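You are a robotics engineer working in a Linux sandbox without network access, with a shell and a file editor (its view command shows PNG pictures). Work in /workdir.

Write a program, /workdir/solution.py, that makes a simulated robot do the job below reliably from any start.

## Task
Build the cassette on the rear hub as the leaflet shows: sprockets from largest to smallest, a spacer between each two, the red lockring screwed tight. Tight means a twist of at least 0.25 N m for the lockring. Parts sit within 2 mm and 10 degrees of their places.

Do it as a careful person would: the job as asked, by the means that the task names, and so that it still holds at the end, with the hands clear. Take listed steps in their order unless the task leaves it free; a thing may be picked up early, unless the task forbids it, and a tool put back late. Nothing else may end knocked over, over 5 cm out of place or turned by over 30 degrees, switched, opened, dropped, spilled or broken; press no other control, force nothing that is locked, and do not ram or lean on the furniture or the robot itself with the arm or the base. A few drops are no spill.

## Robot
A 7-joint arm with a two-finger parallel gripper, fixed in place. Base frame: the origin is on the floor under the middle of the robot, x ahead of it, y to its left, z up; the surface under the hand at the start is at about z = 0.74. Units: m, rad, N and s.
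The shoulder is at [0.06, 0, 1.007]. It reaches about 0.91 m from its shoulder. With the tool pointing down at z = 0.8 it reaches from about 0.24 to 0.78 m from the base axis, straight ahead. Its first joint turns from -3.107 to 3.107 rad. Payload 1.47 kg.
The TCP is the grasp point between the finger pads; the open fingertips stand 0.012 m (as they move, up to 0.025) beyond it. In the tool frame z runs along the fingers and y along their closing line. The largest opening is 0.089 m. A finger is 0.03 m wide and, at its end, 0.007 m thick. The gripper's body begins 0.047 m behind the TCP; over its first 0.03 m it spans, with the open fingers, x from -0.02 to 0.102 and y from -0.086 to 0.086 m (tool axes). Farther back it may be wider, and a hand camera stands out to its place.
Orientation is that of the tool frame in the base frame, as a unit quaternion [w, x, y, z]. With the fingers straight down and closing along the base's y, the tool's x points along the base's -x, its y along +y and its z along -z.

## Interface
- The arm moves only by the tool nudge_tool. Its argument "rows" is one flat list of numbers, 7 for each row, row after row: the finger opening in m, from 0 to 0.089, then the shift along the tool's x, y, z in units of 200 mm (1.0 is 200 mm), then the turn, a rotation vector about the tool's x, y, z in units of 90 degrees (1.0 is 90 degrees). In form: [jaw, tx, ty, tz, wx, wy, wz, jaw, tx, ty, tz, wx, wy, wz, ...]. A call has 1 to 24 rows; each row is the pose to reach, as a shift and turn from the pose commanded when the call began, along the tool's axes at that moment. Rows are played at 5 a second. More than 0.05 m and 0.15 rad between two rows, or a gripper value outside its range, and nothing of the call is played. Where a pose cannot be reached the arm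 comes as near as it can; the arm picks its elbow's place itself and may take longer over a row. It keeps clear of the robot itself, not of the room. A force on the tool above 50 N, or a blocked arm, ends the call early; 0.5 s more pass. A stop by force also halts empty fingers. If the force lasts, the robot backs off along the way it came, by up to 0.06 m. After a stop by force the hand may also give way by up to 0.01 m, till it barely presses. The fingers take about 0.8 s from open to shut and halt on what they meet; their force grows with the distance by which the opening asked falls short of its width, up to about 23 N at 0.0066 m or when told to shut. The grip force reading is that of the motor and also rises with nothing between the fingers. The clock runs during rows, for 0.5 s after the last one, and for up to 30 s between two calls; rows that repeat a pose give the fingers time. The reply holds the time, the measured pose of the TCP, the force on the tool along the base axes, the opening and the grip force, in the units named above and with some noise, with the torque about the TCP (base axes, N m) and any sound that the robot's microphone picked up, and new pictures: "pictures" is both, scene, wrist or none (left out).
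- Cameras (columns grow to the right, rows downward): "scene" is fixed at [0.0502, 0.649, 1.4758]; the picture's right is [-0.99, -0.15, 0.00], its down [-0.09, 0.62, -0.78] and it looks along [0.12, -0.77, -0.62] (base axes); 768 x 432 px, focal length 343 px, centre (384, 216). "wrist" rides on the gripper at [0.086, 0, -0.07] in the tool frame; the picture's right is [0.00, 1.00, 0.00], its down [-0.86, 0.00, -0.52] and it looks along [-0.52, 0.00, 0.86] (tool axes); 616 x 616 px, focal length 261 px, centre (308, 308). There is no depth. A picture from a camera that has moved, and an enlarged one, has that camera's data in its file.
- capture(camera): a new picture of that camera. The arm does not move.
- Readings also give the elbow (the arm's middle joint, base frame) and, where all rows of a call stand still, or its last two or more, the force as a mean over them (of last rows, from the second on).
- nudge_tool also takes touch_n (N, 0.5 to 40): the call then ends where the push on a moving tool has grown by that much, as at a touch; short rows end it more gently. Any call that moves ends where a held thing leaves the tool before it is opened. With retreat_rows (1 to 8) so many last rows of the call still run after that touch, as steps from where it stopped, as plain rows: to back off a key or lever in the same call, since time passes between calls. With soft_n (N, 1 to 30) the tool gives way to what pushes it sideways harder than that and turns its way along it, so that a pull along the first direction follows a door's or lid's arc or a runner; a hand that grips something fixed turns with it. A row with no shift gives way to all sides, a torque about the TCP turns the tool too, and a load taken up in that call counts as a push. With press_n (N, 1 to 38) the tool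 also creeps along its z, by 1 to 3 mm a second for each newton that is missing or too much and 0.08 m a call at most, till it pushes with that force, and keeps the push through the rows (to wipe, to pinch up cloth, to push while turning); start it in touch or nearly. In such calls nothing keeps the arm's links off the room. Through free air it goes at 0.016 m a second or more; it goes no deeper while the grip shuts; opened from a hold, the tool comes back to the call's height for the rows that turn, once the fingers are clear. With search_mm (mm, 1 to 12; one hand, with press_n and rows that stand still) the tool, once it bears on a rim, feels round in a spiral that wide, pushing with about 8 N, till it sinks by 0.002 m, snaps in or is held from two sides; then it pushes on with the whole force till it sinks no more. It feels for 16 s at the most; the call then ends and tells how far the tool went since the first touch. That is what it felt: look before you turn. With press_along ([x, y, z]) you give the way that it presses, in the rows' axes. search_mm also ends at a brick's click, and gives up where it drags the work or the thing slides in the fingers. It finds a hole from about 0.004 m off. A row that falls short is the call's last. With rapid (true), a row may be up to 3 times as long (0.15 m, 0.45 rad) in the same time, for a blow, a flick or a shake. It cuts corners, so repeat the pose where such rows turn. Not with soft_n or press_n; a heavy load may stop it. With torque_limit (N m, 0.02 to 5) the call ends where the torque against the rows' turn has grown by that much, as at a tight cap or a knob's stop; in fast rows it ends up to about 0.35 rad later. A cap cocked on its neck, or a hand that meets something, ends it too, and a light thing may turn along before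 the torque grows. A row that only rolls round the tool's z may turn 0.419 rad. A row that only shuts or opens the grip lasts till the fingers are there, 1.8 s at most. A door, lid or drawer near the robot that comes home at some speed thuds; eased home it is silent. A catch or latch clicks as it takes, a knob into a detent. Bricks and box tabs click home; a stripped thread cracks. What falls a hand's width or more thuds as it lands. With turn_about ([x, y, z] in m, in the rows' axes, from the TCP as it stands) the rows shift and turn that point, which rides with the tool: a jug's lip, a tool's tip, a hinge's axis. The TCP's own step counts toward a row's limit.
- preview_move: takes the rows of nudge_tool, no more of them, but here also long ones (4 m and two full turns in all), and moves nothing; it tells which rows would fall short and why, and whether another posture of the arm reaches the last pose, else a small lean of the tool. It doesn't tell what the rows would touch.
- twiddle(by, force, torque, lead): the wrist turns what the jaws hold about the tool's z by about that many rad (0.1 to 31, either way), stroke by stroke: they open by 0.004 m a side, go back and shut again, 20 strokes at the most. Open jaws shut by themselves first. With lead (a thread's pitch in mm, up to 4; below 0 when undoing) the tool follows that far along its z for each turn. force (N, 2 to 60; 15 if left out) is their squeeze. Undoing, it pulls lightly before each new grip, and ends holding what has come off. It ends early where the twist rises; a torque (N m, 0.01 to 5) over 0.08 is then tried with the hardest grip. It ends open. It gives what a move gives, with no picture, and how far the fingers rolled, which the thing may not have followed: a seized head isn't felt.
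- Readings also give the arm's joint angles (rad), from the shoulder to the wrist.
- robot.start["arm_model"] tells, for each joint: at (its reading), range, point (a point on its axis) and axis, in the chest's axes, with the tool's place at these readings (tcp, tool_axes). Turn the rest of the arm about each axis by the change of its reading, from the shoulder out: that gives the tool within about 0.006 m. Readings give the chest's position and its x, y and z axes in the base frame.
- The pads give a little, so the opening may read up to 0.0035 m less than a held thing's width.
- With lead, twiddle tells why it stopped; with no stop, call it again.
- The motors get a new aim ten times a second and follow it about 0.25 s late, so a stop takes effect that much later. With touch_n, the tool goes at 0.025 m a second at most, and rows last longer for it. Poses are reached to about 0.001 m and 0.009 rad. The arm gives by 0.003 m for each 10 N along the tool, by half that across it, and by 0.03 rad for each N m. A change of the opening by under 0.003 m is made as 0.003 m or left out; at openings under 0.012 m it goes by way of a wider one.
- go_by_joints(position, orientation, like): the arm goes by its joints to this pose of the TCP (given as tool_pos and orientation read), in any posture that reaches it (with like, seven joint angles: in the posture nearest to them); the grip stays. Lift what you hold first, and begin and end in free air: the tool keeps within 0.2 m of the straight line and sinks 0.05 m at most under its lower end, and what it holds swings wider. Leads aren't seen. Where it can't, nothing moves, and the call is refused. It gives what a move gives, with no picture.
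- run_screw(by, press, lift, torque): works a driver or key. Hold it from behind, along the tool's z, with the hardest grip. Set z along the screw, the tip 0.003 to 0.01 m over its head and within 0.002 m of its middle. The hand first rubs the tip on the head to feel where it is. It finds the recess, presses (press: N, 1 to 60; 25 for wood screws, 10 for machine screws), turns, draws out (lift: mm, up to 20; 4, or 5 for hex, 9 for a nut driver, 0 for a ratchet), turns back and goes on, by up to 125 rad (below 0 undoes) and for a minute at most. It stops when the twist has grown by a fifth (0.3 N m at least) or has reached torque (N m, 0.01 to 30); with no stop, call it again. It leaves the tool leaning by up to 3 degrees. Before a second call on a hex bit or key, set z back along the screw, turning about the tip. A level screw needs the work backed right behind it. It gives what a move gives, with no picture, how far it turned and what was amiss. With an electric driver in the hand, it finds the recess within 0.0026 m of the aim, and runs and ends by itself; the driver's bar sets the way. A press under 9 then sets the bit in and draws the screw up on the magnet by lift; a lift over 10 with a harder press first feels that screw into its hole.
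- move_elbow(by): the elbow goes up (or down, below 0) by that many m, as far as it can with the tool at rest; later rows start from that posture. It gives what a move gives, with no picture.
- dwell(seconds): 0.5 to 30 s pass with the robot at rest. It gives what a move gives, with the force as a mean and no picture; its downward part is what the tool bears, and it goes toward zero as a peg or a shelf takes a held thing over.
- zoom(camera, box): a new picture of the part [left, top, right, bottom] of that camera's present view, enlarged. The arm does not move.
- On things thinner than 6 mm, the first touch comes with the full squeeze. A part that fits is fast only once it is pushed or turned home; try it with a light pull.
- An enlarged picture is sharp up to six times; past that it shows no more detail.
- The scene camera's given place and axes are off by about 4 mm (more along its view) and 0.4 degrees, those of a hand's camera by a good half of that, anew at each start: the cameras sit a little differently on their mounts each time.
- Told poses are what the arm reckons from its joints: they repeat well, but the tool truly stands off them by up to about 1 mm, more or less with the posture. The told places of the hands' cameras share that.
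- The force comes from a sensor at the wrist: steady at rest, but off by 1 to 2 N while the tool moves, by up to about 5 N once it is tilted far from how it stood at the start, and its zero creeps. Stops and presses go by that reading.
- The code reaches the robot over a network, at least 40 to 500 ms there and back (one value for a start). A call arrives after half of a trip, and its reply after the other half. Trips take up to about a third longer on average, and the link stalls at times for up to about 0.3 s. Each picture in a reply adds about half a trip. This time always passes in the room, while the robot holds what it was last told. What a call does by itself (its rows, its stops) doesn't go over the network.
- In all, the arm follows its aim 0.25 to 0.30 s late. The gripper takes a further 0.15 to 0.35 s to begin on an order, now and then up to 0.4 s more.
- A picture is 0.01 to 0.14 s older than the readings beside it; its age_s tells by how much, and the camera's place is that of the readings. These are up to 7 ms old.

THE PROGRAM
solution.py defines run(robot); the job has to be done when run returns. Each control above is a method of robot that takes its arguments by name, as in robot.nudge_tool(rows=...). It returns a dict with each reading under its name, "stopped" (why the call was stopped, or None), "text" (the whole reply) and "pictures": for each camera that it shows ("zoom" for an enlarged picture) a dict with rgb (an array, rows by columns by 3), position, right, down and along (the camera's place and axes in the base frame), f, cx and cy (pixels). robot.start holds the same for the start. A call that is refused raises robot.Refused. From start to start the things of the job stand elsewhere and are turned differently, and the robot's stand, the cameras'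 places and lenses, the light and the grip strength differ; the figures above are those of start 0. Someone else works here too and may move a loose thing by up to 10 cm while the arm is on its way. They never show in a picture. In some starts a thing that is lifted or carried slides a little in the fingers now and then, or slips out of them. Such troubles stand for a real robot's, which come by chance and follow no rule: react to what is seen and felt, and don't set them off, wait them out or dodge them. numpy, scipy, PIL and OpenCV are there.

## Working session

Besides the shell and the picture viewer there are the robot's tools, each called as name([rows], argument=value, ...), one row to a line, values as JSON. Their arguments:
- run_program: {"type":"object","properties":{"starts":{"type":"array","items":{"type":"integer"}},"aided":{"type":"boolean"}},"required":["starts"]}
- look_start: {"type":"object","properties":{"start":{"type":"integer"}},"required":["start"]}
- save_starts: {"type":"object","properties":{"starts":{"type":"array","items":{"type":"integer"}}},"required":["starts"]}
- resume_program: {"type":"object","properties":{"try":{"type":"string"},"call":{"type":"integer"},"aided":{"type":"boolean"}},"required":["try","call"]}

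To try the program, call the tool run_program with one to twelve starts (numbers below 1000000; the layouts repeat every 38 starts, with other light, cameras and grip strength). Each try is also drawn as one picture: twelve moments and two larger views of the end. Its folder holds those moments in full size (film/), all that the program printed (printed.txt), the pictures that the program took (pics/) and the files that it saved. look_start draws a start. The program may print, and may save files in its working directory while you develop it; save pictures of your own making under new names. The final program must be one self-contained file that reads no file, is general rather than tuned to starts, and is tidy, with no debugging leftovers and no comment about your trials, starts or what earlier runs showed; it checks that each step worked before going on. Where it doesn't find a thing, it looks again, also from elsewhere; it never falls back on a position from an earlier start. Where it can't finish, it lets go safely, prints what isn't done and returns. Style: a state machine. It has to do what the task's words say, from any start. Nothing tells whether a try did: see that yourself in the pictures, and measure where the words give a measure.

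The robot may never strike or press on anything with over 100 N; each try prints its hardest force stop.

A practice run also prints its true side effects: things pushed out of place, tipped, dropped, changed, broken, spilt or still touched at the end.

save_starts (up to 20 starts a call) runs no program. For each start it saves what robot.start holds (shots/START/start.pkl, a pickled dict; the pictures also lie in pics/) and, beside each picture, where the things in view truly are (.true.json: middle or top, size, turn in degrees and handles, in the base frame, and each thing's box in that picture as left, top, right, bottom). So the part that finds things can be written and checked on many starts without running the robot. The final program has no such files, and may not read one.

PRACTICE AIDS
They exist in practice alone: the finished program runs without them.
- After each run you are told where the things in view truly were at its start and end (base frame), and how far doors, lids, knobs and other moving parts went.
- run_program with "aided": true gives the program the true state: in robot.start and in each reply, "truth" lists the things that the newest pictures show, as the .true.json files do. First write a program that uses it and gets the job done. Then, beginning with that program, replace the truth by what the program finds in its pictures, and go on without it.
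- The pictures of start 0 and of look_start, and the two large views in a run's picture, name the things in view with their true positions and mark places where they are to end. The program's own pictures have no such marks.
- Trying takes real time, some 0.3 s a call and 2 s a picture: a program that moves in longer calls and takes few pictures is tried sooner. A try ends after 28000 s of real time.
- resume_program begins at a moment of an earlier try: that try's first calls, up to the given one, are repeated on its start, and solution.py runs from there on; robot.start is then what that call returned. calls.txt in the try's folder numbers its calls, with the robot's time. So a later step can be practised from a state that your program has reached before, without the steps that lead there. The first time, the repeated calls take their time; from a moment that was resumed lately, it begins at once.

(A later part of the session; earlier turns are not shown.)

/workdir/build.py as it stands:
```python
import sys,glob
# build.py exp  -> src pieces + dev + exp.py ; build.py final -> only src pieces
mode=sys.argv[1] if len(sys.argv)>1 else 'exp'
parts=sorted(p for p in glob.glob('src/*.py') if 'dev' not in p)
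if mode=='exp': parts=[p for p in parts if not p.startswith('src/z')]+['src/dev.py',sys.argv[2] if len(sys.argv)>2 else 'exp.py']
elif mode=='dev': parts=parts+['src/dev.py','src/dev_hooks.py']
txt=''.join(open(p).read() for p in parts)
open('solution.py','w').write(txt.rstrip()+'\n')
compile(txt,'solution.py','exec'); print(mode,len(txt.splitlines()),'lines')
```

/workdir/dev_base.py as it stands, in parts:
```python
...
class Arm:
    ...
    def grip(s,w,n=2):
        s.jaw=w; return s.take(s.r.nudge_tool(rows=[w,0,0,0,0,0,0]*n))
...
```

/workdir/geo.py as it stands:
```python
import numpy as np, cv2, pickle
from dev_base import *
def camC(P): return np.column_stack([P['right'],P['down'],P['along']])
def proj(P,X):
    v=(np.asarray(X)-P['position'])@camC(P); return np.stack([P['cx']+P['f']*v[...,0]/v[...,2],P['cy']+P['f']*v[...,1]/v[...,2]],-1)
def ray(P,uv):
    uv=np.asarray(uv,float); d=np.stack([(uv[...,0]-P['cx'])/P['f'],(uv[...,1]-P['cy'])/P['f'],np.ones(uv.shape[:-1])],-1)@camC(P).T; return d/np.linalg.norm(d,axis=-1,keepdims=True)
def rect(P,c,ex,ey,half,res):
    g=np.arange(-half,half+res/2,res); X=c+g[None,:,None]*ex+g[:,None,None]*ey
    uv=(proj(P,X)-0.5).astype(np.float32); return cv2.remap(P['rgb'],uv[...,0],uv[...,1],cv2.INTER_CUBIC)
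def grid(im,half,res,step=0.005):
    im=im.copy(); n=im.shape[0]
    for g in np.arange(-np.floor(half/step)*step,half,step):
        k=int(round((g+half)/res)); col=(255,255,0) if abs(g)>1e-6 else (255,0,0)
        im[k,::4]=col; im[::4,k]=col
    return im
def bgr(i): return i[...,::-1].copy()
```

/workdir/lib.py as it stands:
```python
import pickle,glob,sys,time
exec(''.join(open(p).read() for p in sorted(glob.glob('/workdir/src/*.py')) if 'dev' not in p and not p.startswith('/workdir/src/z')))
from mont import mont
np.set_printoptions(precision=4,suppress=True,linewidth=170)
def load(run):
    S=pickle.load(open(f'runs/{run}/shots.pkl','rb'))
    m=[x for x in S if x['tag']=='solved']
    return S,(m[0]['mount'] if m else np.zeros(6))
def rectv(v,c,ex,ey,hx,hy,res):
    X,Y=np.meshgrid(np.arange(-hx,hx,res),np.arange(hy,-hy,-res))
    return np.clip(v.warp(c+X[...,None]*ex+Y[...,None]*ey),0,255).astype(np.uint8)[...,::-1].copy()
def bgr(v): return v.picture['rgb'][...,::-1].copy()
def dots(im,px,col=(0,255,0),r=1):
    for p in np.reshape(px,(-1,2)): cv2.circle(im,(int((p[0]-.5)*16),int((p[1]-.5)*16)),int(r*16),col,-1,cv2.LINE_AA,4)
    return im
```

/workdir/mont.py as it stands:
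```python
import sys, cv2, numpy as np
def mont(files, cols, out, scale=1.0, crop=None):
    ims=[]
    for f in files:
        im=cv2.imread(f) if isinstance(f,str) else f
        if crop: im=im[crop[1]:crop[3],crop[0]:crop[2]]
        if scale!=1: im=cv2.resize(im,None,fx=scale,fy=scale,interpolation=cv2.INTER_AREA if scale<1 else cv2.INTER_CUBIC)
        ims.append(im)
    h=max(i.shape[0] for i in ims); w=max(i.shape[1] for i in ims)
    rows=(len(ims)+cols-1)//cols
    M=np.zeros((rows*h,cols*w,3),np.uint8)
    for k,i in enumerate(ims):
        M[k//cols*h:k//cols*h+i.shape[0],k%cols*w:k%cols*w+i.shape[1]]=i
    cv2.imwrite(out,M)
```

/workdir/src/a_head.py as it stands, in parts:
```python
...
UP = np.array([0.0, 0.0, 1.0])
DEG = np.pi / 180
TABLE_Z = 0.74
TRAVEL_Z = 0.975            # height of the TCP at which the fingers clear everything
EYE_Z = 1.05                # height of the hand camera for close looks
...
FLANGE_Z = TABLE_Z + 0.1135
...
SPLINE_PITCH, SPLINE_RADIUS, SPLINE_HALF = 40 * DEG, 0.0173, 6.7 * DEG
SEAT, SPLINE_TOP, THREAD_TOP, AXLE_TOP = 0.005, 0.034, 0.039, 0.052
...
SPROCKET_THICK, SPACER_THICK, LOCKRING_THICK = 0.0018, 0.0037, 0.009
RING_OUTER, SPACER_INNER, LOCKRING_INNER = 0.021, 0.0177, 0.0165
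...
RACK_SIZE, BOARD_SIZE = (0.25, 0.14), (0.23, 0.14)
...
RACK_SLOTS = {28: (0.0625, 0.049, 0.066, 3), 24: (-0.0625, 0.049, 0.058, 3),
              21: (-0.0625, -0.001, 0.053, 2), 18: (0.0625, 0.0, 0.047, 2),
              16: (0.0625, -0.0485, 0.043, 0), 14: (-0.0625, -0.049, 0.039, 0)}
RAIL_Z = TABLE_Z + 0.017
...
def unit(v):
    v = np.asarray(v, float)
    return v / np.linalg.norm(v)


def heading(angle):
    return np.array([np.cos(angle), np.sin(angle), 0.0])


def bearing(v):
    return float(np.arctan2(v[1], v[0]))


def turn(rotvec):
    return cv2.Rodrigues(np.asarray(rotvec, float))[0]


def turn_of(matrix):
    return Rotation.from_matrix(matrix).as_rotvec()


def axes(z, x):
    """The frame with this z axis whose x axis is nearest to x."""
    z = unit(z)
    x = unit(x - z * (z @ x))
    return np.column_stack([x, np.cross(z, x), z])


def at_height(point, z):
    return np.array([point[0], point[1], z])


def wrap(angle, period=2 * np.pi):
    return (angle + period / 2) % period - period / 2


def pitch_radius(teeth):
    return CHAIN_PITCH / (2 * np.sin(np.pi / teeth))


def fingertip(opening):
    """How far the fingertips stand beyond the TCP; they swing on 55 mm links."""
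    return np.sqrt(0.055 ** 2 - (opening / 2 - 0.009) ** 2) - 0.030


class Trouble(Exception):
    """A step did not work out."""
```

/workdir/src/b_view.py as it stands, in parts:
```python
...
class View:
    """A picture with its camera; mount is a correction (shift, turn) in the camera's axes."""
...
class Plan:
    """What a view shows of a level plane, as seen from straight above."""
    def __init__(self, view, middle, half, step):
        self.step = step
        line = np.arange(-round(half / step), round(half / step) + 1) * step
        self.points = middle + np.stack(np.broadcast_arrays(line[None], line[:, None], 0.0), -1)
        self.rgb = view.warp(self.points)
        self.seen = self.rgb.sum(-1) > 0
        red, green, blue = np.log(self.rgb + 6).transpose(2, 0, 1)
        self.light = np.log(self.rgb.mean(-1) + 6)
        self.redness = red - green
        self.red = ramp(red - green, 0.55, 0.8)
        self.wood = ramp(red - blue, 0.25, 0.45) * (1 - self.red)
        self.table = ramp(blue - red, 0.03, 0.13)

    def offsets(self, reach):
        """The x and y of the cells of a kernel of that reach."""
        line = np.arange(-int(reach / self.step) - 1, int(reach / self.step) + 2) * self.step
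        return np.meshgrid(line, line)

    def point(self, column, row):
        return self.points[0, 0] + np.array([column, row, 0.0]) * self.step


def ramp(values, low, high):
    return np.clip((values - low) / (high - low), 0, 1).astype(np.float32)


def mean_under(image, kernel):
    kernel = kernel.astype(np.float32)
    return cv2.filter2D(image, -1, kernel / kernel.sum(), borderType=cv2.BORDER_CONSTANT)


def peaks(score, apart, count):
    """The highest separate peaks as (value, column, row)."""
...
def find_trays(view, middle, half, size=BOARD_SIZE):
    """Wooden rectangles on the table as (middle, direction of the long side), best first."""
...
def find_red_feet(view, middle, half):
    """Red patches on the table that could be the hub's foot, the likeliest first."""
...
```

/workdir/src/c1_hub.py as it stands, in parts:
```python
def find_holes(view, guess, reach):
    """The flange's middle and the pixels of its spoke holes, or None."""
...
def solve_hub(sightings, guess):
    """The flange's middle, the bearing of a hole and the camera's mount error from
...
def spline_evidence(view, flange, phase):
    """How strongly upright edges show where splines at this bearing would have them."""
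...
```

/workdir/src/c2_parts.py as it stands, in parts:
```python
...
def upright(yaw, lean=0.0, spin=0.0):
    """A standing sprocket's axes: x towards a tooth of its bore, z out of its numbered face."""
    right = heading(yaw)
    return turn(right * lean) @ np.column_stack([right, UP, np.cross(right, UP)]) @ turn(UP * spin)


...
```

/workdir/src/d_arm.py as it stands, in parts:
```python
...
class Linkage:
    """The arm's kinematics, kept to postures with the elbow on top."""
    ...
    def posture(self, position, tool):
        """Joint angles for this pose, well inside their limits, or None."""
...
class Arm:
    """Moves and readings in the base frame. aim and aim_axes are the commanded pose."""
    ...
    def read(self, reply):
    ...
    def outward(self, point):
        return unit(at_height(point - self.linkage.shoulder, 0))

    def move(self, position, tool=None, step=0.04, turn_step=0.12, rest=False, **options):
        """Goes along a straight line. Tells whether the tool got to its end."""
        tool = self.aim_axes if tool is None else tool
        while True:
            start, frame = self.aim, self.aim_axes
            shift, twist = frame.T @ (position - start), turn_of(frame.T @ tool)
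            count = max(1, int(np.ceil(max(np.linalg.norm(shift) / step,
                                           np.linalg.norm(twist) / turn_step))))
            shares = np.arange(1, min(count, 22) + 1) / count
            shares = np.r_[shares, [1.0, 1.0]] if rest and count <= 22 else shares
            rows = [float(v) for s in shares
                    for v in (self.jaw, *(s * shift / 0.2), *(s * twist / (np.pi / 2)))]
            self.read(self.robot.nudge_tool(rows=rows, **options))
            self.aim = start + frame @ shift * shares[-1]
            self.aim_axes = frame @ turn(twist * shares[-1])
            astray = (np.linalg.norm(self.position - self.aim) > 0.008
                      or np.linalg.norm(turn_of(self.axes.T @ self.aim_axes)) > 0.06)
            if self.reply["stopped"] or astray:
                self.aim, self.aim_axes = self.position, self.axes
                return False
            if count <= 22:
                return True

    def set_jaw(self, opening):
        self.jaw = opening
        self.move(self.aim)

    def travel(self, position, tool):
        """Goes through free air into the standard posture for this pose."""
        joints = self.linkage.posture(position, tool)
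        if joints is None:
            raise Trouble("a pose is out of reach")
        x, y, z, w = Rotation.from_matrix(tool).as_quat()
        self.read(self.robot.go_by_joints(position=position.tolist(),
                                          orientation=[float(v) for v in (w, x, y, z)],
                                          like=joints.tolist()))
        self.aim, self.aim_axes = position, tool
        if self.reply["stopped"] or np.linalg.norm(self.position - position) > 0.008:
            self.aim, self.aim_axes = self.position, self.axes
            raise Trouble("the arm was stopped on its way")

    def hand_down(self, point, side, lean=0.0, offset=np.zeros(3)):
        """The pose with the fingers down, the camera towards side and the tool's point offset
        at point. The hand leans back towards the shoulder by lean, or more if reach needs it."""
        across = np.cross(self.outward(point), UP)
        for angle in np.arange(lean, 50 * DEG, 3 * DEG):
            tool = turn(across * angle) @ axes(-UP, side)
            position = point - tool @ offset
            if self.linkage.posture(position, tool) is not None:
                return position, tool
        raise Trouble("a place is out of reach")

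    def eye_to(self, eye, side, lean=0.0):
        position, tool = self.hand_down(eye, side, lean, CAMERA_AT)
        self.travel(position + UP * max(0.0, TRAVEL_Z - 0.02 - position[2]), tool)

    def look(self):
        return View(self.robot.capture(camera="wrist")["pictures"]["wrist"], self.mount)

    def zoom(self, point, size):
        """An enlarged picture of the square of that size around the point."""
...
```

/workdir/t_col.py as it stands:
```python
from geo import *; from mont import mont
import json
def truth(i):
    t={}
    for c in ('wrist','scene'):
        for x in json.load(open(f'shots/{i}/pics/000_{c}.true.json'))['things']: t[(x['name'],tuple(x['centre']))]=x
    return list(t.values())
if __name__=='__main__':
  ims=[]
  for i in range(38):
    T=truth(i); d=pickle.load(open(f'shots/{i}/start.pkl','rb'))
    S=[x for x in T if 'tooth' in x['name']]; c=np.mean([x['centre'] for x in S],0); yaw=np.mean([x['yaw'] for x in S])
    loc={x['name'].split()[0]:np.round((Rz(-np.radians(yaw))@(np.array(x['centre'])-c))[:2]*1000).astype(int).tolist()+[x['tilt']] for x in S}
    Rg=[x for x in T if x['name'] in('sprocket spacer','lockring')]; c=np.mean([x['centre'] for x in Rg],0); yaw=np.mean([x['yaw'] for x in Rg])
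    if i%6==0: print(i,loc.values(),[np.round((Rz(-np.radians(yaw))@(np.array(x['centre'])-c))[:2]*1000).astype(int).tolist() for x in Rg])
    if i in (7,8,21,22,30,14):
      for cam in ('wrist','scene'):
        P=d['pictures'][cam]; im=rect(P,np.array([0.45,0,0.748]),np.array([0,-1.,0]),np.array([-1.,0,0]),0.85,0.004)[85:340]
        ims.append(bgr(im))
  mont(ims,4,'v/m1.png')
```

View /workdir/v/m.png

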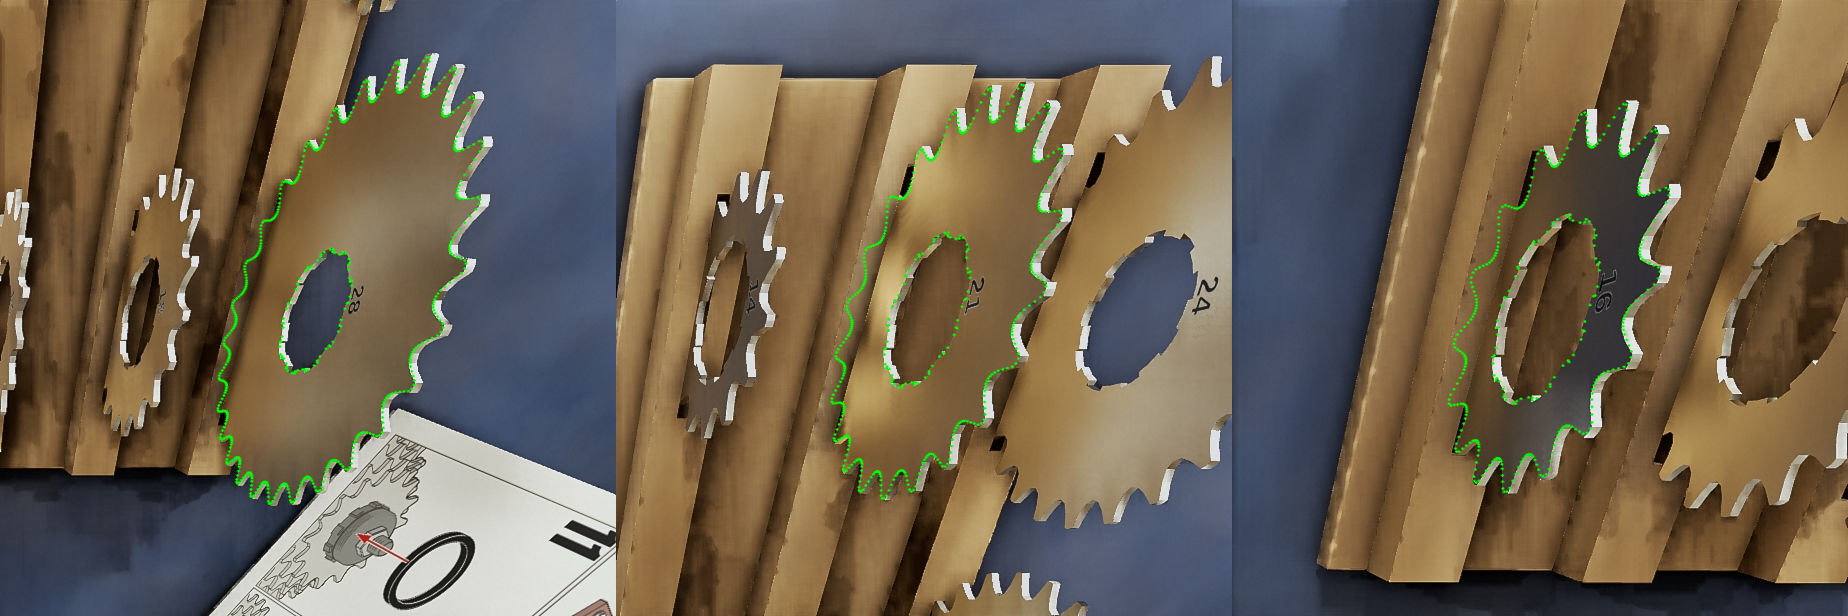

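```bash
cd /workdir && python3 - <<'E'
from lib import *
ims=[];ims2=[]
for s in (1,8,16,21):
    S,m=load(f'011_start{s}')
    x=[x for x in S if x['tag']=='board'][0]; v=View(x['pic'],m); T=x['truth']
    if s==1: print(T[0],T[-1])
    c=np.mean([t['centre'] for t in T],0); c[2]=.7607; ex=heading(np.mean([t['yaw'] for t in T])*DEG)
    im=rectv(v,c,ex,np.cross(UP,ex),0.12,0.075,0.0005); ims.append(im)
    L=np.log(im.astype(np.float32)+6); ch=np.clip((L[...,2]-L[...,0])*200,0,255).astype(np.uint8); ims2.append(cv2.cvtColor(ch,cv2.COLOR_GRAY2BGR))
mont(ims+ims2,4,'v/m.png')
E
```

```text
{'name': 'sprocket spacer', 'centre': [0.538, -0.15, 0.759], 'size': [0.042, 0.041, 0.004], 'yaw': -113.0, 'tilt': 0, 'foot_top_z': [0.757, 0.761]} {'name': 'lockring', 'centre': [0.548, -0.318, 0.761], 'size': [0.042, 0.041, 0.009], 'yaw': -113.0, 'tilt': 0, 'foot_top_z': [0.757, 0.766]}
```

View /workdir/v/m.png

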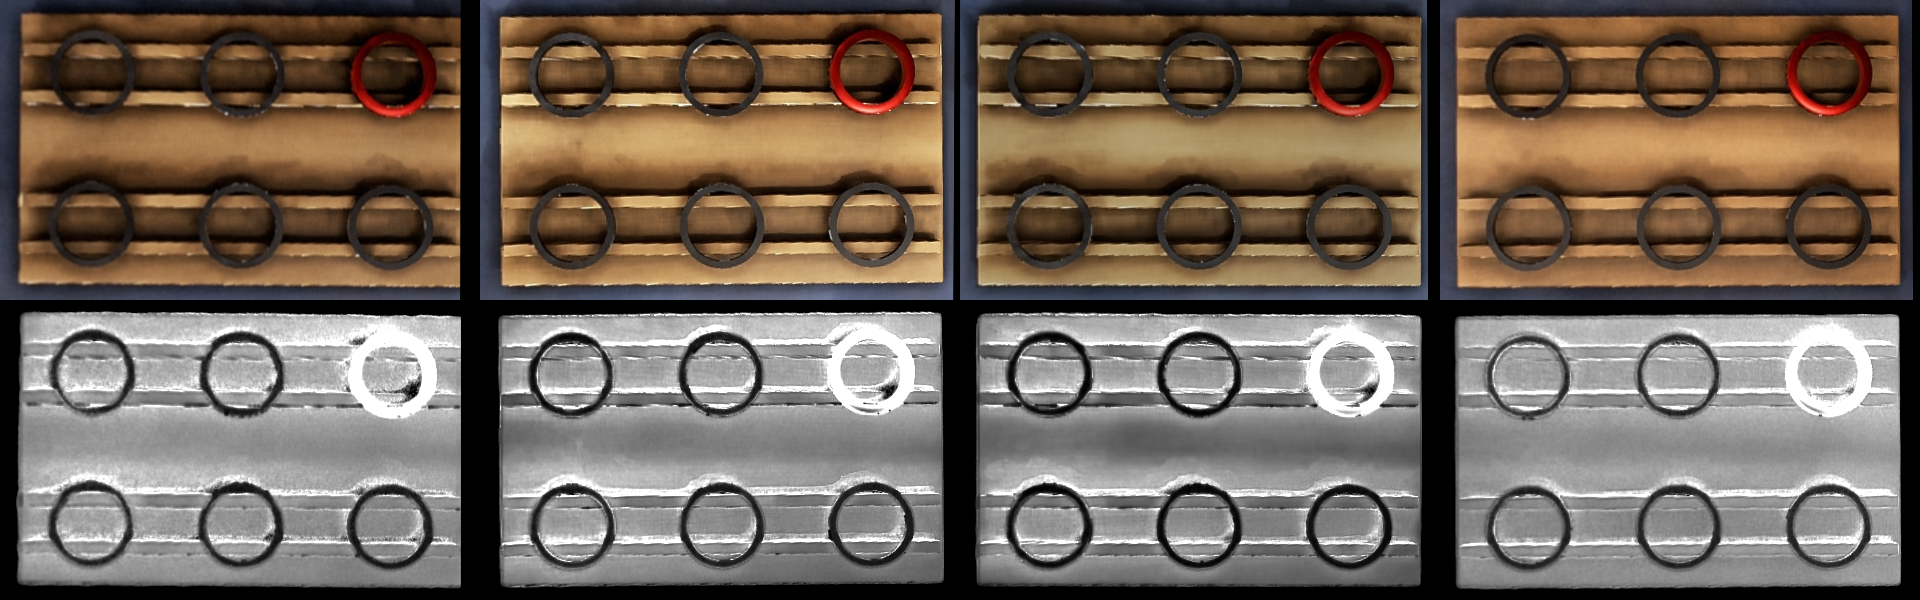

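```bash
cd /workdir && cat >> src/c2_parts.py <<'E'


def find_rings(view, middle, half, red, floor=RAIL_Z, step=0.001):
    """Lying spacers, or red lockrings, as (clearness, middle of the underside), best first."""
    plan = Plan(view, at_height(middle, floor + (LOCKRING_THICK / 2 if red else SPACER_THICK)), half, step)
    colour = plan.red if red else plan.grey
    radius = np.hypot(*plan.offsets(0.027))
    inner = LOCKRING_INNER if red else SPACER_INNER
    band = ramp(radius, inner - step, inner + step) * ramp(-radius, -RING_OUTER - step, step - RING_OUTER)
    beside = (abs(radius - (inner + RING_OUTER) / 2) < 0.007) * (1 - band)
    score = mean_under(colour, band) - mean_under(colour, beside)
    rings = []
    for value, column, row in peaks(score, 0.03 / step, 8):
        if value > 0.4:
            top = np.maximum(score - 0.85 * value, 0) * (
                np.linalg.norm(plan.points - plan.point(column, row), axis=-1) < 0.005)
            rings.append((value, at_height((plan.points * top[..., None]).sum((0, 1)) / top.sum(), floor)))
    return rings
E
python3 - <<'E'
p='/workdir/src/b_view.py'; s=open(p).read()
s=s.replace("        self.redness = red - green\n","")
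s=s.replace("        self.table = ramp(blue - red, 0.03, 0.13)\n","        self.table = ramp(blue - red, 0.03, 0.13)\n        self.grey = ramp(-abs(red - blue - 0.1), -0.5, -0.2) * self.seen\n")
open(p,'w').write(s)
E
cat > t6.py <<'E'
from lib import *
for s in (1,8,16,21):
    S,m=load(f'011_start{s}')
    T=[x for x in S if x['tag']=='rack'][0]['truth']
    C=np.array([t['centre'] for t in T if t['name'] in('sprocket spacer','lockring')]); c=C.mean(0)
    sp=[t for t in T if 'tooth' in t['name']]; rc=np.mean([t['centre'] for t in sp],0); ry=np.mean([t['yaw'] for t in sp])
    for tag in ('board','survey'):
        v=View([x for x in S if x['tag']==tag][0]['pic'],m)
        for red in (False,True):
            t0=time.time(); R=find_rings(v,c,0.2,red)
            print(s,tag,red,[(round(q,2),np.round((C-p)[np.linalg.norm(C-p,axis=1).argmin()][:2]*-1e3,1).tolist()) for q,p in R],'%.1f'%(time.time()-t0))
    for tag in ('rack','survey'):
        v=View([x for x in S if x['tag']==tag][0]['pic'],m); t0=time.time()
        R=find_trays(v,rc,0.25,RACK_SIZE); p,y=min(R,key=lambda r:np.linalg.norm(r[0]-rc)); print(s,tag,(p-rc)[:2]*1e3,wrap(y/DEG-ry,180),'%.1f'%(time.time()-t0))
E
python3 t6.py; python3 - <<'E'
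from lib import *
from t_col import truth
import json
# reach with a vertical tool for rings, and the level pose at the hub
for i in range(38):
    st=pickle.load(open(f'shots/{i}/start.pkl','rb')); L=Linkage(st); T=truth(i); T=T.values() if isinstance(T,dict) else T
    bad=[]
    for t in T:
        if t['name'] in('sprocket spacer','lockring'):
            p=np.array(t['centre']); o=unit(at_height(p-L.shoulder,0))
            if any(L.posture(at_height(p,z),axes(-UP,np.cross(o,UP))) is None for z in(.78,.86)): bad.append((t['name'][:4],round(float(np.linalg.norm((p-L.shoulder)[:2])),3)))
    if bad: print(i,bad,L.shoulder)
E
```

```text
1 board False [(0.8, [0.2, 0.0]), (0.75, [0.2, -0.8]), (0.74, [0.4, -0.5]), (0.73, [-0.5, -0.5]), (0.69, [-0.5, -1.2])] 0.1
1 board True [(0.69, [0.1, -0.8])] 0.0
1 survey False [] 0.0
1 survey True [(0.46, [0.3, -1.3])] 0.0
1 rack [0. 0.] -1.0 0.2
1 survey [-4. -4.] 2.0 0.2
8 board False [(0.77, [0.4, -0.8]), (0.76, [-0.2, -0.3]), (0.75, [-0.2, -1.2]), (0.75, [0.1, -0.0]), (0.71, [0.1, -0.9])] 0.1
8 board True [(0.66, [0.1, -0.5])] 0.0
8 survey False [] 0.0
8 survey True [(0.5, [-0.1, -0.7])] 0.1
8 rack [ 0. -4.] -0.33333333333337123 0.2
8 survey [ 0. -4.] -0.33333333333337123 0.2
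16 board False [(0.79, [-0.0, 0.4]), (0.79, [0.3, 0.7]), (0.77, [-0.3, 0.4]), (0.77, [0.2, 0.3]), (0.75, [0.7, 0.7])] 0.1
16 board True [(0.72, [0.2, 0.3])] 0.0
16 survey False [] 0.0
16 survey True [(0.47, [-0.4, -1.0])] 0.0
16 rack [4. 0.] 0.6666666666666288 0.2
16 survey [ 0. -4.] 0.6666666666666288 0.2
21 board False [(0.77, [-1.2, 0.1]), (0.76, [-1.2, 0.0]), (0.74, [-1.5, 0.2]), (0.66, [-0.7, 0.6]), (0.59, [-1.7, 0.3])] 0.1
21 board True [(0.72, [-0.2, 0.3])] 0.0
21 survey False [] 0.0
21 survey True [(0.53, [-0.9, 0.0])] 0.0
21 rack [4. 0.] 1.6666666666666288 0.2
21 survey [ 0. -4.] 1.6666666666666288 0.2
3 [('lock', 0.728)] [0.0601 0.     1.0071]
13 [('spro', 0.715), ('lock', 0.753)] [0.0599 0.0001 1.0069]
15 [('lock', 0.744)] [ 0.0599 -0.0001  1.0068]
18 [('lock', 0.729)] [ 0.06   -0.0001  1.0072]
22 [('lock', 0.737)] [0.06   0.     1.0068]
26 [('lock', 0.738)] [0.06   0.0001 1.007 ]
29 [('spro', 0.721), ('lock', 0.753)] [0.06   0.     1.0071]
```

```bash
cd /workdir && python3 - <<'E'
p='/workdir/src/d_arm.py'; s=open(p).read()
old=s[s.index("            self.aim = start + frame @ shift * shares[-1]"):s.index("    def travel(self")]
new='''            self.aim = start + frame @ shift * shares[-1]
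            self.aim_axes = frame @ turn(twist * shares[-1])
            if self.reply["stopped"] or self.astray(0.008, 0.06):
                way = np.r_[shift, 0.05 * twist]
                gone = np.r_[frame.T @ (self.position - start), 0.05 * turn_of(frame.T @ self.axes)]
                share = np.clip(gone @ way / (way @ way + 1e-12), 0, 1)
                self.aim, self.aim_axes = start + frame @ shift * share, frame @ turn(twist * share)
                self.resync(0.004, 0.03)
                return False
            if count <= 22:
                return True

    def astray(self, distance, angle):
        return (np.linalg.norm(self.position - self.aim) > distance
                or np.linalg.norm(turn_of(self.axes.T @ self.aim_axes)) > angle)

    def resync(self, distance=0.0008, angle=0.012):
        """Takes the measured pose for the commanded one if the two have drifted apart."""
        if self.astray(distance, angle):
            self.aim, self.aim_axes = self.position, self.axes

    def go(self, position, tool=None, step=0.04):
        """A straight move through free air that has to get there."""
        if not self.move(position, tool, step, rest=True):
            raise Trouble("the arm was stopped on its way")
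        self.resync()

    def feel(self, position, push=2.0, step=0.001):
        """A slow straight move that ends at a touch. Tells whether there was one."""
        return not self.move(position, step=step, touch_n=push)

    def rest(self):
        """The steady force and torque on the tool."""
        self.read(self.robot.dwell(seconds=0.6))
        return self.force, self.torque

    def set_jaw(self, opening):
        self.jaw = opening
        self.move(self.aim, rest=True)

    def leaned(self, position, tool):
        """The tool's axes, leaned back towards the shoulder as far as this position needs it."""
        for angle in np.arange(0, 45, 3) * DEG:
            leaned = turn(np.cross(self.outward(position), UP) * angle) @ tool
            if self.linkage.posture(position, leaned) is not None:
                return leaned
        raise Trouble("a place is out of reach")

    def rise(self, z):
        """Straight up to that height."""
        above = at_height(self.aim, z)
        if z > self.aim[2]:
            self.go(above, self.leaned(above, self.aim_axes), step=0.025)

'''
s=s.replace(old,new); open(p,'w').write(s)
E
cat > src/e_job.py <<'E'
# ---------------------------------------------------------------- the job

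SPACER, LOCKRING = "spacer", "lockring"
STACK = (28, SPACER, 24, SPACER, 21, SPACER, 18, SPACER, 16, SPACER, 14, LOCKRING)
# For each sprocket: the radius down to which it is pinched, and the height at which it is let go.
PINCH = {28: (0.030, 0.0225), 24: (0.030, 0.0265), 21: (0.028, 0.0305),
         18: (0.027, 0.0330), 16: (0.022, 0.0380), 14: (0.021, 0.0390)}


class Cassette:
    """The state machine. Each state is a method that returns the next one."""

    def __init__(self, robot):
        self.robot, self.arm = robot, Arm(robot)
        self.done = 0
        self.hub = None
        self.offset = {"level": np.zeros(3), "down": np.zeros(3)}

    @property
    def part(self):
        return STACK[self.done]

    def seat(self):
        """The height of the underside of the present part once it is home."""
        return self.hub[2] + SEAT + sum(SPACER_THICK if part == SPACER else SPROCKET_THICK
                                        for part in STACK[:self.done])

    def begin(self):
        trays = find_trays(View(self.robot.start["pictures"]["scene"]), np.array([0.45, 0, 0]), 0.9)
        self.bench = np.mean([middle for middle, _ in trays], 0)
        self.arm.set_jaw(0.024)
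        return self.survey

    def survey(self):
        arm = self.arm
        out = arm.outward(self.bench)
        arm.eye_to(at_height(self.bench - 0.08 * out, 1.22), out, 27 * DEG)
        view = arm.look()
        trays = find_trays(view, self.bench, 0.45)
        self.rings = {SPACER: [], LOCKRING: []}
        for middle, yaw in trays:
            close = arm.zoom(middle, 0.32)
            rings = {kind: [ring for _, ring in find_rings(close, middle, 0.14, kind == LOCKRING)]
                     for kind in (SPACER, LOCKRING)}
            yaw = yaw if heading(yaw + np.pi / 2) @ arm.outward(middle) > 0 else yaw + np.pi
            if rings[SPACER] or rings[LOCKRING]:
                self.board, self.rings = (middle, yaw), rings
            else:
                self.rack = (middle, yaw)
        self.feet = find_red_feet(view, self.bench, 0.35)
        return self.measure_hub if self.hub is None else self.next_part

    def measure_hub(self):
        arm = self.arm
        guess = at_height(self.feet[0], FLANGE_Z)
        out = arm.outward(guess)
        left = np.cross(UP, out)
        arm.eye_to(at_height(guess, EYE_Z + 0.03), out, 12 * DEG)
        view = arm.zoom(guess, 0.13)
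        guess, pixels = find_holes(view, guess, 0.035)
        sightings = [(view, pixels)]
        for shift, side, lean in ((-0.07 * out - 0.03 * left, -left, 0), (-0.06 * left, out - left, 15),
                                  (-0.07 * out, out, 20), (0.06 * left, out + left, 15),
                                  (-0.07 * out + 0.03 * left, left, 0)):
            arm.eye_to(at_height(guess + shift, EYE_Z), side, lean * DEG)
            view = arm.zoom(guess + UP * 0.01, 0.085)
            holes = find_holes(view, guess, 0.008)
            if holes:
                sightings.append((view, holes[1]))
        self.hub, hole, arm.mount, error = solve_hub(sightings, guess)
        self.spline = max((hole, hole + SPLINE_PITCH / 2), key=lambda phase: sum(
            spline_evidence(view, self.hub, phase) for view, _ in sightings))
        self.approach = bearing(out) + 50 * DEG
        self.hub_tool = axes(-UP, heading(self.approach - np.pi / 2))
        log("hub", self.hub, self.spline / DEG, arm.mount, error)
        return self.next_part

    def next_part(self):
        if self.done == len(STACK):
            return None
        log("== part", self.part)
        return self.find_ring if self.part in (SPACER, LOCKRING) else self.find_sprocket

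    def find_sprocket(self):
        arm, (rack, yaw) = self.arm, self.rack
        across, away, up, lean = RACK_SLOTS[self.part]
        right, back = heading(yaw), heading(yaw + np.pi / 2)
        guess = at_height(rack + across * right + away * back, TABLE_Z + up)
        arm.eye_to(at_height(guess - 0.15 * back, EYE_Z), -right)
        view = arm.zoom(guess, 2 * pitch_radius(self.part) + 0.045)
        middle, yaw, lean, spin, clear = fit_sprocket(view, self.part, guess, yaw, lean * DEG, 0.016)
        log("sprocket", middle, np.array([yaw, lean, spin]) / DEG, clear)
        self.rack = (middle - across * heading(yaw) - away * heading(yaw + np.pi / 2), yaw)
        self.found = middle, yaw, lean, spin
        return self.pick_sprocket

    def pick_sprocket(self):
        arm, (middle, yaw, lean, spin) = self.arm, self.found
        right, up, face = upright(yaw, lean).T
        reach = PINCH[self.part][0] + fingertip(SPROCKET_THICK)
        depth = pitch_radius(self.part) + 0.012 - PINCH[self.part][0]
        for slant in sorted(np.arange(-30, 31, 3) * DEG, key=abs):
            tool = turn(face * slant) @ axes(-up, -right)
            pinch = middle - tool[:, 2] * reach
            ready = pinch - tool[:, 2] * depth
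            if all(arm.linkage.posture(p, tool) is not None for p in (pinch, ready)):
                break
        else:
            raise Trouble("a sprocket is out of reach")
        arm.jaw = 0.024
        above = at_height(ready, TRAVEL_Z)
        arm.travel(above, arm.leaned(above, tool))
        arm.go(ready, tool)
        empty = arm.force
        if arm.feel(pinch, 3.0, 0.003):
            raise Trouble("the fingers met something")
        arm.set_jaw(0.0)
        self.grip = tool.T @ (middle - pinch), tool.T @ upright(yaw, lean, spin)
        arm.go(pinch + up * 0.025, step=0.005)
        log("weight", arm.force - empty, arm.width, "slant", slant / DEG)
        arm.rise(1.03)
        return self.fit_sprocket

    def held_pose(self, point, frame):
        """The pose of the tool that puts the held part at this point, with these axes."""
        tool = frame @ self.grip[1].T
        return point - tool @ self.grip[0], tool

    def fit_sprocket(self):
        arm = self.arm
        spins = self.spline + SPLINE_PITCH * (np.arange(9) + 0.5)
        spin = max(spins, key=lambda s: (turn(UP * s) @ self.grip[1].T)[:, 2] @ heading(self.approach))
        release = self.hub[2] + PINCH[self.part][1]
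        axis = self.hub + self.offset["level"]
        arm.travel(*self.held_pose(at_height(axis, 1.03), turn(UP * spin)))
        arm.go(*self.held_pose(at_height(axis, self.hub[2] + AXLE_TOP + 0.01), turn(UP * spin)))
        twists = iter(np.array([5, -5, 10, -10, 15, -15, 20]) * DEG)
        twist, top = 0.0, self.hub[2] + THREAD_TOP + 0.005
        for _ in range(14):
            frame = turn(UP * (spin + twist))
            arm.go(*self.held_pose(at_height(axis, top), frame), step=0.005)
            free = arm.force, arm.torque
            touched = arm.feel(self.held_pose(at_height(axis, release), frame)[0])
            middle = arm.position + arm.axes @ self.grip[0]
            force, torque = np.subtract(arm.rest(), free)
            contact = arm.position + np.cross(force, torque) / (force @ force) - middle
            log("lowered", touched, middle - self.hub, force, torque, contact)
            if not touched:
                break
            height = middle[2] - self.hub[2]
            arm.go(arm.aim + UP * 0.003, step=0.005)
            if height > (THREAD_TOP + SPLINE_TOP) / 2 + SPROCKET_THICK / 2:
                axis = axis + 0.001 * unit(at_height(contact, 0))
            elif height > SPLINE_TOP - 0.002:
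                twist = next(twists)
            else:
                break
        else:
            raise Trouble("the sprocket does not go on")
        self.offset["level"] = axis - self.hub
        arm.set_jaw(0.012)
        log("opened", arm.force - free[0], arm.width)
        arm.go(arm.aim - arm.aim_axes[:, 2] * 0.045, step=0.008)
        arm.go(at_height(arm.aim, 1.0))
        return self.press_home

    def press_home(self):
        arm = self.arm
        axis = self.hub + self.offset["down"]
        arm.jaw = 0.041
        tips = fingertip(arm.jaw)
        above = at_height(axis, TRAVEL_Z)
        arm.travel(above, arm.leaned(above, self.hub_tool))
        arm.go(at_height(axis, self.hub[2] + AXLE_TOP + tips), self.hub_tool)
        free = arm.force, arm.torque
        snap(arm, axis, "before press")
        top = self.seat() + SPROCKET_THICK
        touched = arm.feel(at_height(axis, top + tips - 0.004), 3.0, 0.0015)
        force, torque = np.subtract(arm.rest(), free)
        log("pressed", touched, arm.position[2] - tips - top, force, torque)
        arm.rise(TRAVEL_Z)
        self.done += 1
        return self.next_part

    def find_ring(self):
        arm, (_, yaw) = self.arm, self.board
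        guess = min(self.rings[self.part], key=lambda ring: np.linalg.norm(ring - self.hub))
        self.rings[self.part] = [ring for ring in self.rings[self.part] if ring is not guess]
        arm.jaw = 0.056
        arm.eye_to(at_height(guess, EYE_Z), heading(yaw))
        rings = find_rings(arm.zoom(guess, 0.1), guess, 0.04, self.part == LOCKRING, step=0.00025)
        log("ring", rings[0], rings[0][1] - guess)
        self.found = rings[0][1]
        return self.pick_ring

    def pick_ring(self):
        arm, ring, (_, yaw) = self.arm, self.found, self.board
        tips = fingertip(2 * RING_OUTER)
        tool = axes(-UP, heading(yaw))
        lift = 0.002 if self.part == LOCKRING else -0.0007
        pinch = ring + UP * (tips + lift)
        above = at_height(pinch, TRAVEL_Z)
        arm.travel(above, arm.leaned(above, tool))
        arm.go(pinch + UP * 0.02, tool)
        if arm.feel(pinch, 3.0, 0.003):
            raise Trouble("the fingers met something")
        arm.set_jaw(0.0)
        self.grip = tool.T @ (ring - pinch), tool.T
        arm.go(pinch + UP * 0.02, step=0.005)
        log("gripped", arm.width)
        arm.rise(TRAVEL_Z)
        snap(arm, arm.position + arm.axes @ self.grip[0], "held")
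        return self.fit_ring

    def fit_ring(self):
        arm = self.arm
        frame = self.hub_tool @ self.grip[1]
        axis = self.hub + self.offset["down"]
        above = self.held_pose(at_height(axis, TRAVEL_Z), frame)
        arm.travel(above[0], arm.leaned(*above))
        arm.go(*self.held_pose(at_height(axis, self.hub[2] + AXLE_TOP + 0.01), frame))
        for _ in range(10):
            arm.go(*self.held_pose(at_height(axis, self.hub[2] + THREAD_TOP + 0.005), frame), step=0.005)
            free = arm.force, arm.torque
            touched = arm.feel(self.held_pose(at_height(axis, self.seat() - 0.003), frame)[0])
            under = arm.position + arm.axes @ self.grip[0]
            force, torque = np.subtract(arm.rest(), free)
            contact = arm.position + np.cross(force, torque) / (force @ force) - under
            log("lowered", touched, under - self.hub, under[2] - self.seat(), force, torque, contact)
            if self.part == LOCKRING:
                return self.tighten
            if under[2] < self.seat() + 0.002:
                break
            arm.go(arm.aim + UP * 0.003, step=0.005)
            axis = axis + 0.0006 * unit(at_height(contact, 0))
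        else:
            raise Trouble("the spacer does not go on")
        self.offset["down"] = axis - self.hub
        arm.set_jaw(0.052)
        arm.rise(TRAVEL_Z)
        self.done += 1
        return self.next_part

    def tighten(self):
        arm = self.arm
        snap(arm, self.hub + UP * 0.04, "lockring set")
        for _ in range(3):
            arm.read(self.robot.twiddle(by=31, force=20, torque=0.45, lead=1.0))
            log(arm.reply["text"])
        arm.resync(0, 0)
        arm.set_jaw(0.06)
        arm.rise(TRAVEL_Z)
        snap(arm, self.hub + UP * 0.04, "end")
        self.done += 1
        return self.next_part
E
cat > src/z_run.py <<'E'


def run(robot):
    job = Cassette(robot)
    state = job.begin
    while state:
        state = state()
E
cat > src/dev.py <<'E'


import pickle
np.set_printoptions(precision=4,suppress=True,linewidth=170)
SHOTS=[]; LOG=open('log.txt','w'); CALLS=[0]; SNAP=True
def log(*a): print('[%d]'%CALLS[0],*[round(float(x),4) if isinstance(x,float) else x for x in a],file=LOG,flush=True)
def keep(v,tag,**kw):
    SHOTS.append(dict(tag=tag,pic=dict(v.picture),**kw)); return v
def snap(arm,point,tag):
    if SNAP: keep(arm.zoom(point,0.14),tag); log('snap',tag)
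class Spy:
    def __init__(s,r): s.r=r; s.start=r.start; s.Refused=r.Refused; s.f=open('trace.txt','w')
    def __getattr__(s,n):
        def call(**kw):
            CALLS[0]+=1
            try: r=getattr(s.r,n)(**kw)
            except Exception as e: print(CALLS[0],n,'REFUSED',e,file=s.f,flush=True); raise
            rows=kw.get('rows'); o={k:v for k,v in kw.items() if k not in('rows','like','orientation','position','box')}
            print(CALLS[0],n,o,(len(rows)//7,np.round(np.array(rows[-7:])*[1e3,200,200,200,90,90,90],1).tolist()) if rows else '','->',r.get('t'),r.get('tool_pos'),'F',r.get('mean force',r.get('wrist_force')),'T',r.get('wrist_torque'),'w',r.get('gripper_width'),'J',r.get('joint angles') if n=='go_by_joints' else '',r.get('stopped') or '',file=s.f,flush=True)
            for k,p in r.get('pictures',{}).items(): SHOTS.append(dict(tag=n,call=CALLS[0],pic=dict(p)))
            return r
        return call
E
cat > src/dev_hooks.py <<'E'
_run=run
def run(robot):
    try: _run(Spy(robot))
    finally: pickle.dump(SHOTS,open('shots.pkl','wb'))
E
python3 build.py dev
```

```text
dev 831 lines
```

run_program(starts=[1])

```text
start 1: the program crashed; ended at 191 s after 91 calls; force stops 0; side effects: none; picture: runs/012_start1/film.png
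truly, at the start (base frame, m): twenty-eight tooth sprocket middle [0.618, 0.169, 0.806], turned -77.0 degrees; sprocket spacer middle [0.538, -0.15, 0.759], turned -113.0 degrees; twenty-four tooth sprocket middle [0.589, 0.291, 0.798], turned -77.0 degrees; sprocket spacer middle [0.508, -0.219, 0.759], turned -113.0 degrees; twenty-one tooth sprocket middle [0.541, 0.279, 0.793], turned -77.0 degrees; sprocket spacer middle [0.478, -0.288, 0.759], turned -113.0 degrees; eighteen tooth sprocket middle [0.57, 0.158, 0.787], turned -77.0 degrees; sprocket spacer middle [0.608, -0.18, 0.759], turned -113.0 degrees; sixteen tooth sprocket middle [0.523, 0.147, 0.783], turned -77.0 degrees; sprocket spacer middle [0.578, -0.249, 0.759], turned -113.0 degrees; fourteen tooth sprocket middle [0.494, 0.268, 0.779], turned -77.0 degrees; lockring middle [0.548, -0.318, 0.761], turned -113.0 degrees
truly, at the end (base frame, m): twenty-eight tooth sprocket middle [0.618, 0.169, 0.806], turned -77.0 degrees; sprocket spacer middle [0.61, -0.05, 0.86], turned -45.0 degrees; twenty-four tooth sprocket middle [0.589, 0.291, 0.798], turned -77.0 degrees; sprocket spacer middle [0.508, -0.219, 0.759], turned -113.0 degrees; twenty-one tooth sprocket middle [0.541, 0.279, 0.793], turned -77.0 degrees; sprocket spacer middle [0.478, -0.288, 0.759], turned -113.0 degrees; eighteen tooth sprocket middle [0.57, 0.158, 0.787], turned -77.0 degrees; sprocket spacer middle [0.61, -0.05, 0.863], turned -69.0 degrees; sixteen tooth sprocket middle [0.523, 0.147, 0.783], turned -77.0 degrees; sprocket spacer middle [0.578, -0.249, 0.759], turned -113.0 degrees; fourteen tooth sprocket middle [0.494, 0.268, 0.779], turned -77.0 degrees; lockring middle [0.548, -0.318, 0.761], turned -113.0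 degrees; leaflet middle [0.849, -0.055, 0.873], turned -74.0 degrees; spacer board middle [0.543, -0.234, 0.748], turned -113.0 degrees; sprocket rack middle [0.558, 0.217, 0.751], turned -77.0 degrees
Traceback (most recent call last):
  File "solution.py", line 830, in run
    try: _run(Spy(robot))
         ~~~~^^^^^^^^^^^^
  File "solution.py", line 805, in run
    state = state()
  File "solution.py", line 764, in fit_ring
    arm.go(*self.held_pose(at_height(axis, self.hub[2] + AXLE_TOP + 0.01), frame))
    ~~~~~~^^^^^^^^^^^^^^^^^^^^^^^^^^^^^^^^^^^^^^^^^^^^^^^^^^^^^^^^^^^^^^^^^^^^^^^^
  File "solution.py", line 470, in go
    raise Trouble("the arm was stopped on its way")
<run_path>.Trouble: the arm was stopped on its way
```

```bash
cd /workdir
ls runs/012_start1; cat runs/012_start1/log.txt; sed -n '18,36p;88,92p' runs/012_start1/trace.txt | cut -c1-260
```

```text
calls.txt
film
film.png
log.txt
pics
printed.txt
shots.pkl
solution.py
trace.txt
[17] hub [ 0.61   -0.0505  0.8524] 10.0529 [ 0.0002 -0.0007  0.0028 -0.0025  0.0011 -0.0001] 0.0
[17] == part 28
[19] sprocket [0.6209 0.2474 0.806 ] [339.5084   2.1953  10.2024] 0.0326
[24] weight [-0.21 -0.13  0.32] 0.0 slant 0.0
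[30] lowered False [-0.0001  0.0004  0.0224] [0.01 0.15 0.05] [-0.02  0.02  0.01] [-0.0152 -0.0854  0.1275]
[31] opened [0.03 0.18 0.07] 0.012
[36] snap before press
[39] pressed False -0.0034 [-0.24  0.39  0.01] [0.   0.01 0.01]
[40] == part spacer
[42] ring (0.927566647529602, array([ 0.538 , -0.1506,  0.757 ])) [-0.0008  0.0007  0.    ]
[47] gripped 0.0413
[49] snap held
[55] lowered True [ 0.0004 -0.      0.0055] -0.0013 [-0.09  0.03  0.38] [ 0.03  0.02 -0.01] [-0.0513  0.0685  0.0054]
[57] == part 24
[59] sprocket [0.5127 0.293  0.7979] [342.5942   2.9119   9.4457] 0.0704
[64] weight [-0.4  -0.12  0.27] 0.0 slant 0.0
[70] lowered False [0.0003 0.0003 0.027 ] [-0.1   0.04 -0.15] [ 0.03 -0.04 -0.02] [-0.2341 -0.2325  0.0811]
[71] opened [-0.08  0.05 -0.18] 0.012
[76] snap before press
[79] pressed False -0.0039 [-0.35 -0.26  0.22] [ 0.   -0.02  0.  ]
[80] == part spacer
[82] ring (0.9181784987449646, array([ 0.6075, -0.1811,  0.757 ])) [-0.0012  0.0005  0.    ]
[87] gripped 0.0413
[89] snap held
18 go_by_joints {}  -> 27.4 [0.6724, 0.0889, 0.9803] F [0.0, 0.1, 0.4] T [-0.01, 0.0, 0.0] w 0.0245 J [0.117, 0.524, 0.042, 1.292, -0.026, 1.328, -2.667] 
19 zoom {'camera': 'wrist'}  -> None None F None T None w None J  
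20 go_by_joints {}  -> 29.8 [0.6193, 0.2449, 0.9751] F [0.1, 0.0, -0.1] T [0.0, 0.02, -0.01] w 0.0245 J [0.394, 0.461, 0.012, 1.408, 0.023, 1.244, -2.391] 
21 nudge_tool {} (4, [24.0, -0.0, -2.9, 75.9, 0.0, 0.0, 0.0]) -> 31.5 [0.6196, 0.2436, 0.8992] F [0.28, 0.06, -0.31] T [0.0, 0.03, 0.0] w 0.0245 J  
22 nudge_tool {'touch_n': 3.0} (13, [24.0, 0.0, -0.0, 38.7, 0.0, 0.0, 0.0]) -> 35.0 [0.62, 0.2452, 0.8604] F [0.1, -0.1, 0.2] T [0.01, 0.01, 0.01] w 0.0245 J  
23 nudge_tool {} (3, [0.0, 0.0, 0.0, 0.0, 0.0, 0.0, 0.0]) -> 37.1 [0.6201, 0.2452, 0.8606] F [0.1, -0.09, 0.04] T [-0.01, 0.03, 0.01] w 0.0 J  
24 nudge_tool {} (8, [0.0, 0.0, -0.0, -25.0, 0.0, 0.0, 0.0]) -> 39.5 [0.6199, 0.2448, 0.8853] F [0.07, -0.07, 0.01] T [0.0, 0.0, -0.01] w 0.0 J  
25 nudge_tool {} (8, [0.0, 0.0, 5.5, -144.5, 0.0, 0.0, 0.0]) -> 42.0 [0.6199, 0.2442, 1.0296] F [0.02, -0.09, 0.17] T [0.0, 0.01, -0.01] w 0.0 J  
26 go_by_joints {}  -> 44.8 [0.5753, -0.0922, 1.0302] F [0.3, 0.0, 0.4] T [-0.04, 0.03, 0.03] w 0.0 J [-0.651, 0.206, -0.014, 2.187, 1.602, 1.55, -0.822] 
27 nudge_tool {} (5, [0.0, 0.0, 115.6, -0.0, 0.0, 0.0, 0.0]) -> 46.6 [0.575, -0.0918, 0.9142] F [0.49, 0.06, -0.16] T [-0.03, 0.03, 0.02] w 0.0 J  
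28 nudge_tool {} (6, [0.0, 0.0, 18.0, -0.0, 0.0, 0.0, 0.0]) -> 48.7 [0.5749, -0.0917, 0.8966] F [0.38, 0.05, 0.17] T [-0.03, 0.01, 0.02] w 0.0 J  
29 nudge_tool {'touch_n': 2.0} (22, [0.0, 0.0, 21.5, -0.0, 0.0, 0.0, 0.0]) -> 53.9 [0.5748, -0.0917, 0.8747] F [0.4, 0.2, 0.2] T [-0.03, 0.02, 0.02] w 0.0 J  
30 dwell {'seconds': 0.6}  -> 55.4 [0.5748, -0.0917, 0.8748] F [0.39, 0.2, 0.22] T [-0.05, 0.03, 0.03] w 0.0 J  
31 nudge_tool {} (3, [12.0, 0.0, 0.0, 0.0, 0.0, 0.0, 0.0]) -> 57.5 [0.5748, -0.0917, 0.8748] F [0.41, 0.23, 0.24] T [-0.03, 0.03, 0.03] w 0.012 J  
32 nudge_tool {} (8, [12.0, 0.0, 0.0, -45.0, 0.0, 0.0, 0.0]) -> 59.9 [0.5461, -0.1264, 0.8751] F [0.25, 0.3, 0.16] T [0.0, 0.01, 0.0] w 0.012 J  
33 nudge_tool {} (6, [12.0, -0.0, -125.1, 0.0, 0.0, 0.0, 0.0]) -> 62.0 [0.546, -0.1263, 1.0001] F [0.31, 0.23, 0.52] T [-0.01, 0.01, 0.01] w 0.012 J  
34 go_by_joints {}  -> 64.9 [0.6107, -0.0503, 0.975] F [0.1, 0.0, -0.1] T [-0.02, 0.0, 0.0] w 0.012 J [-0.054, 0.276, -0.044, 1.669, 0.014, 1.199, 0.689] 
35 nudge_tool {} (4, [41.0, 0.0, 0.0, 46.8, 0.0, 0.0, 0.0]) -> 66.5 [0.61, -0.0508, 0.9281] F [0.44, -0.05, -0.1] T [-0.03, 0.03, -0.01] w 0.0408 J  
36 zoom {'camera': 'wrist'}  -> None None F None T None w None J  
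88 nudge_tool {} (10, [0.0, 0.0, 0.0, -175.0, 0.0, 0.0, 0.0]) -> 186.9 [0.6076, -0.1806, 0.975] F [-0.06, 0.04, -0.08] T [-0.02, -0.02, -0.01] w 0.0413 J  
89 zoom {'camera': 'wrist'}  -> None None F None T None w None J  
90 go_by_joints {}  -> 189.7 [0.6098, -0.0502, 0.9981] F [-0.1, 0.1, -0.5] T [-0.02, -0.03, -0.01] w 0.0413 J [-0.117, 0.265, 0.03, 1.616, -0.007, 1.267, 0.71] 
91 nudge_tool {} (4, [0.0, 0.0, 0.0, 60.6, 0.0, 0.0, 0.0]) -> 191.0 [0.6104, -0.0503, 0.9382] F [0.37, 0.1, -0.77] T [0.01, -0.04, -0.02] w 0.0276 J  stopped in row 4: the held thing left the tool; the commanded pose is now the measured one
```

```bash
cd /workdir && sed -n '90,95p' runs/012_start1/calls.txt | cut -c1-200; cat runs/012_start1/printed.txt | head -5; python3 - <<'E'
from lib import *
S=pickle.load(open('runs/012_start1/shots.pkl','rb'))
print([(x['tag'],x.get('call')) for x in S])
v=View(S[0]['pic'])
for size in (BOARD_SIZE,RACK_SIZE):
  for h in (.45,.3):
    print([(p,y/DEG) for p,y in find_trays(v,np.array([.55,0,0]),h,size)])
ims=[bgr(View(x['pic'])) for x in S if x.get('call') in(3,4,5,89)]
mont(ims,4,'v/m.png',.7)
E
```

```text
90 189.7 s go_by_joints
91 191.0 s nudge_tool
Traceback (most recent call last):
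[('capture', 3), ('zoom', 4), ('zoom', 5), ('zoom', 7), ('zoom', 9), ('zoom', 11), ('zoom', 13), ('zoom', 15), ('zoom', 17), ('zoom', 19), ('zoom', 36), ('before press', None), ('zoom', 42), ('zoom', 49), ('held', None), ('zoom', 59), ('zoom', 76), ('before press', None), ('zoom', 82), ('zoom', 89), ('held', None)]
[(array([ 0.542, -0.236,  0.75 ]), np.float64(66.0)), (array([0.594, 0.192, 0.75 ]), np.float64(78.0))]
[(array([ 0.542, -0.232,  0.75 ]), np.float64(66.0)), (array([0.558, 0.196, 0.75 ]), np.float64(105.0))]
[(array([ 0.542, -0.24 ,  0.75 ]), np.float64(66.0)), (array([0.554, 0.216, 0.75 ]), np.float64(105.0))]
[(array([ 0.538, -0.24 ,  0.75 ]), np.float64(66.0)), (array([0.558, 0.196, 0.75 ]), np.float64(105.0))]
```

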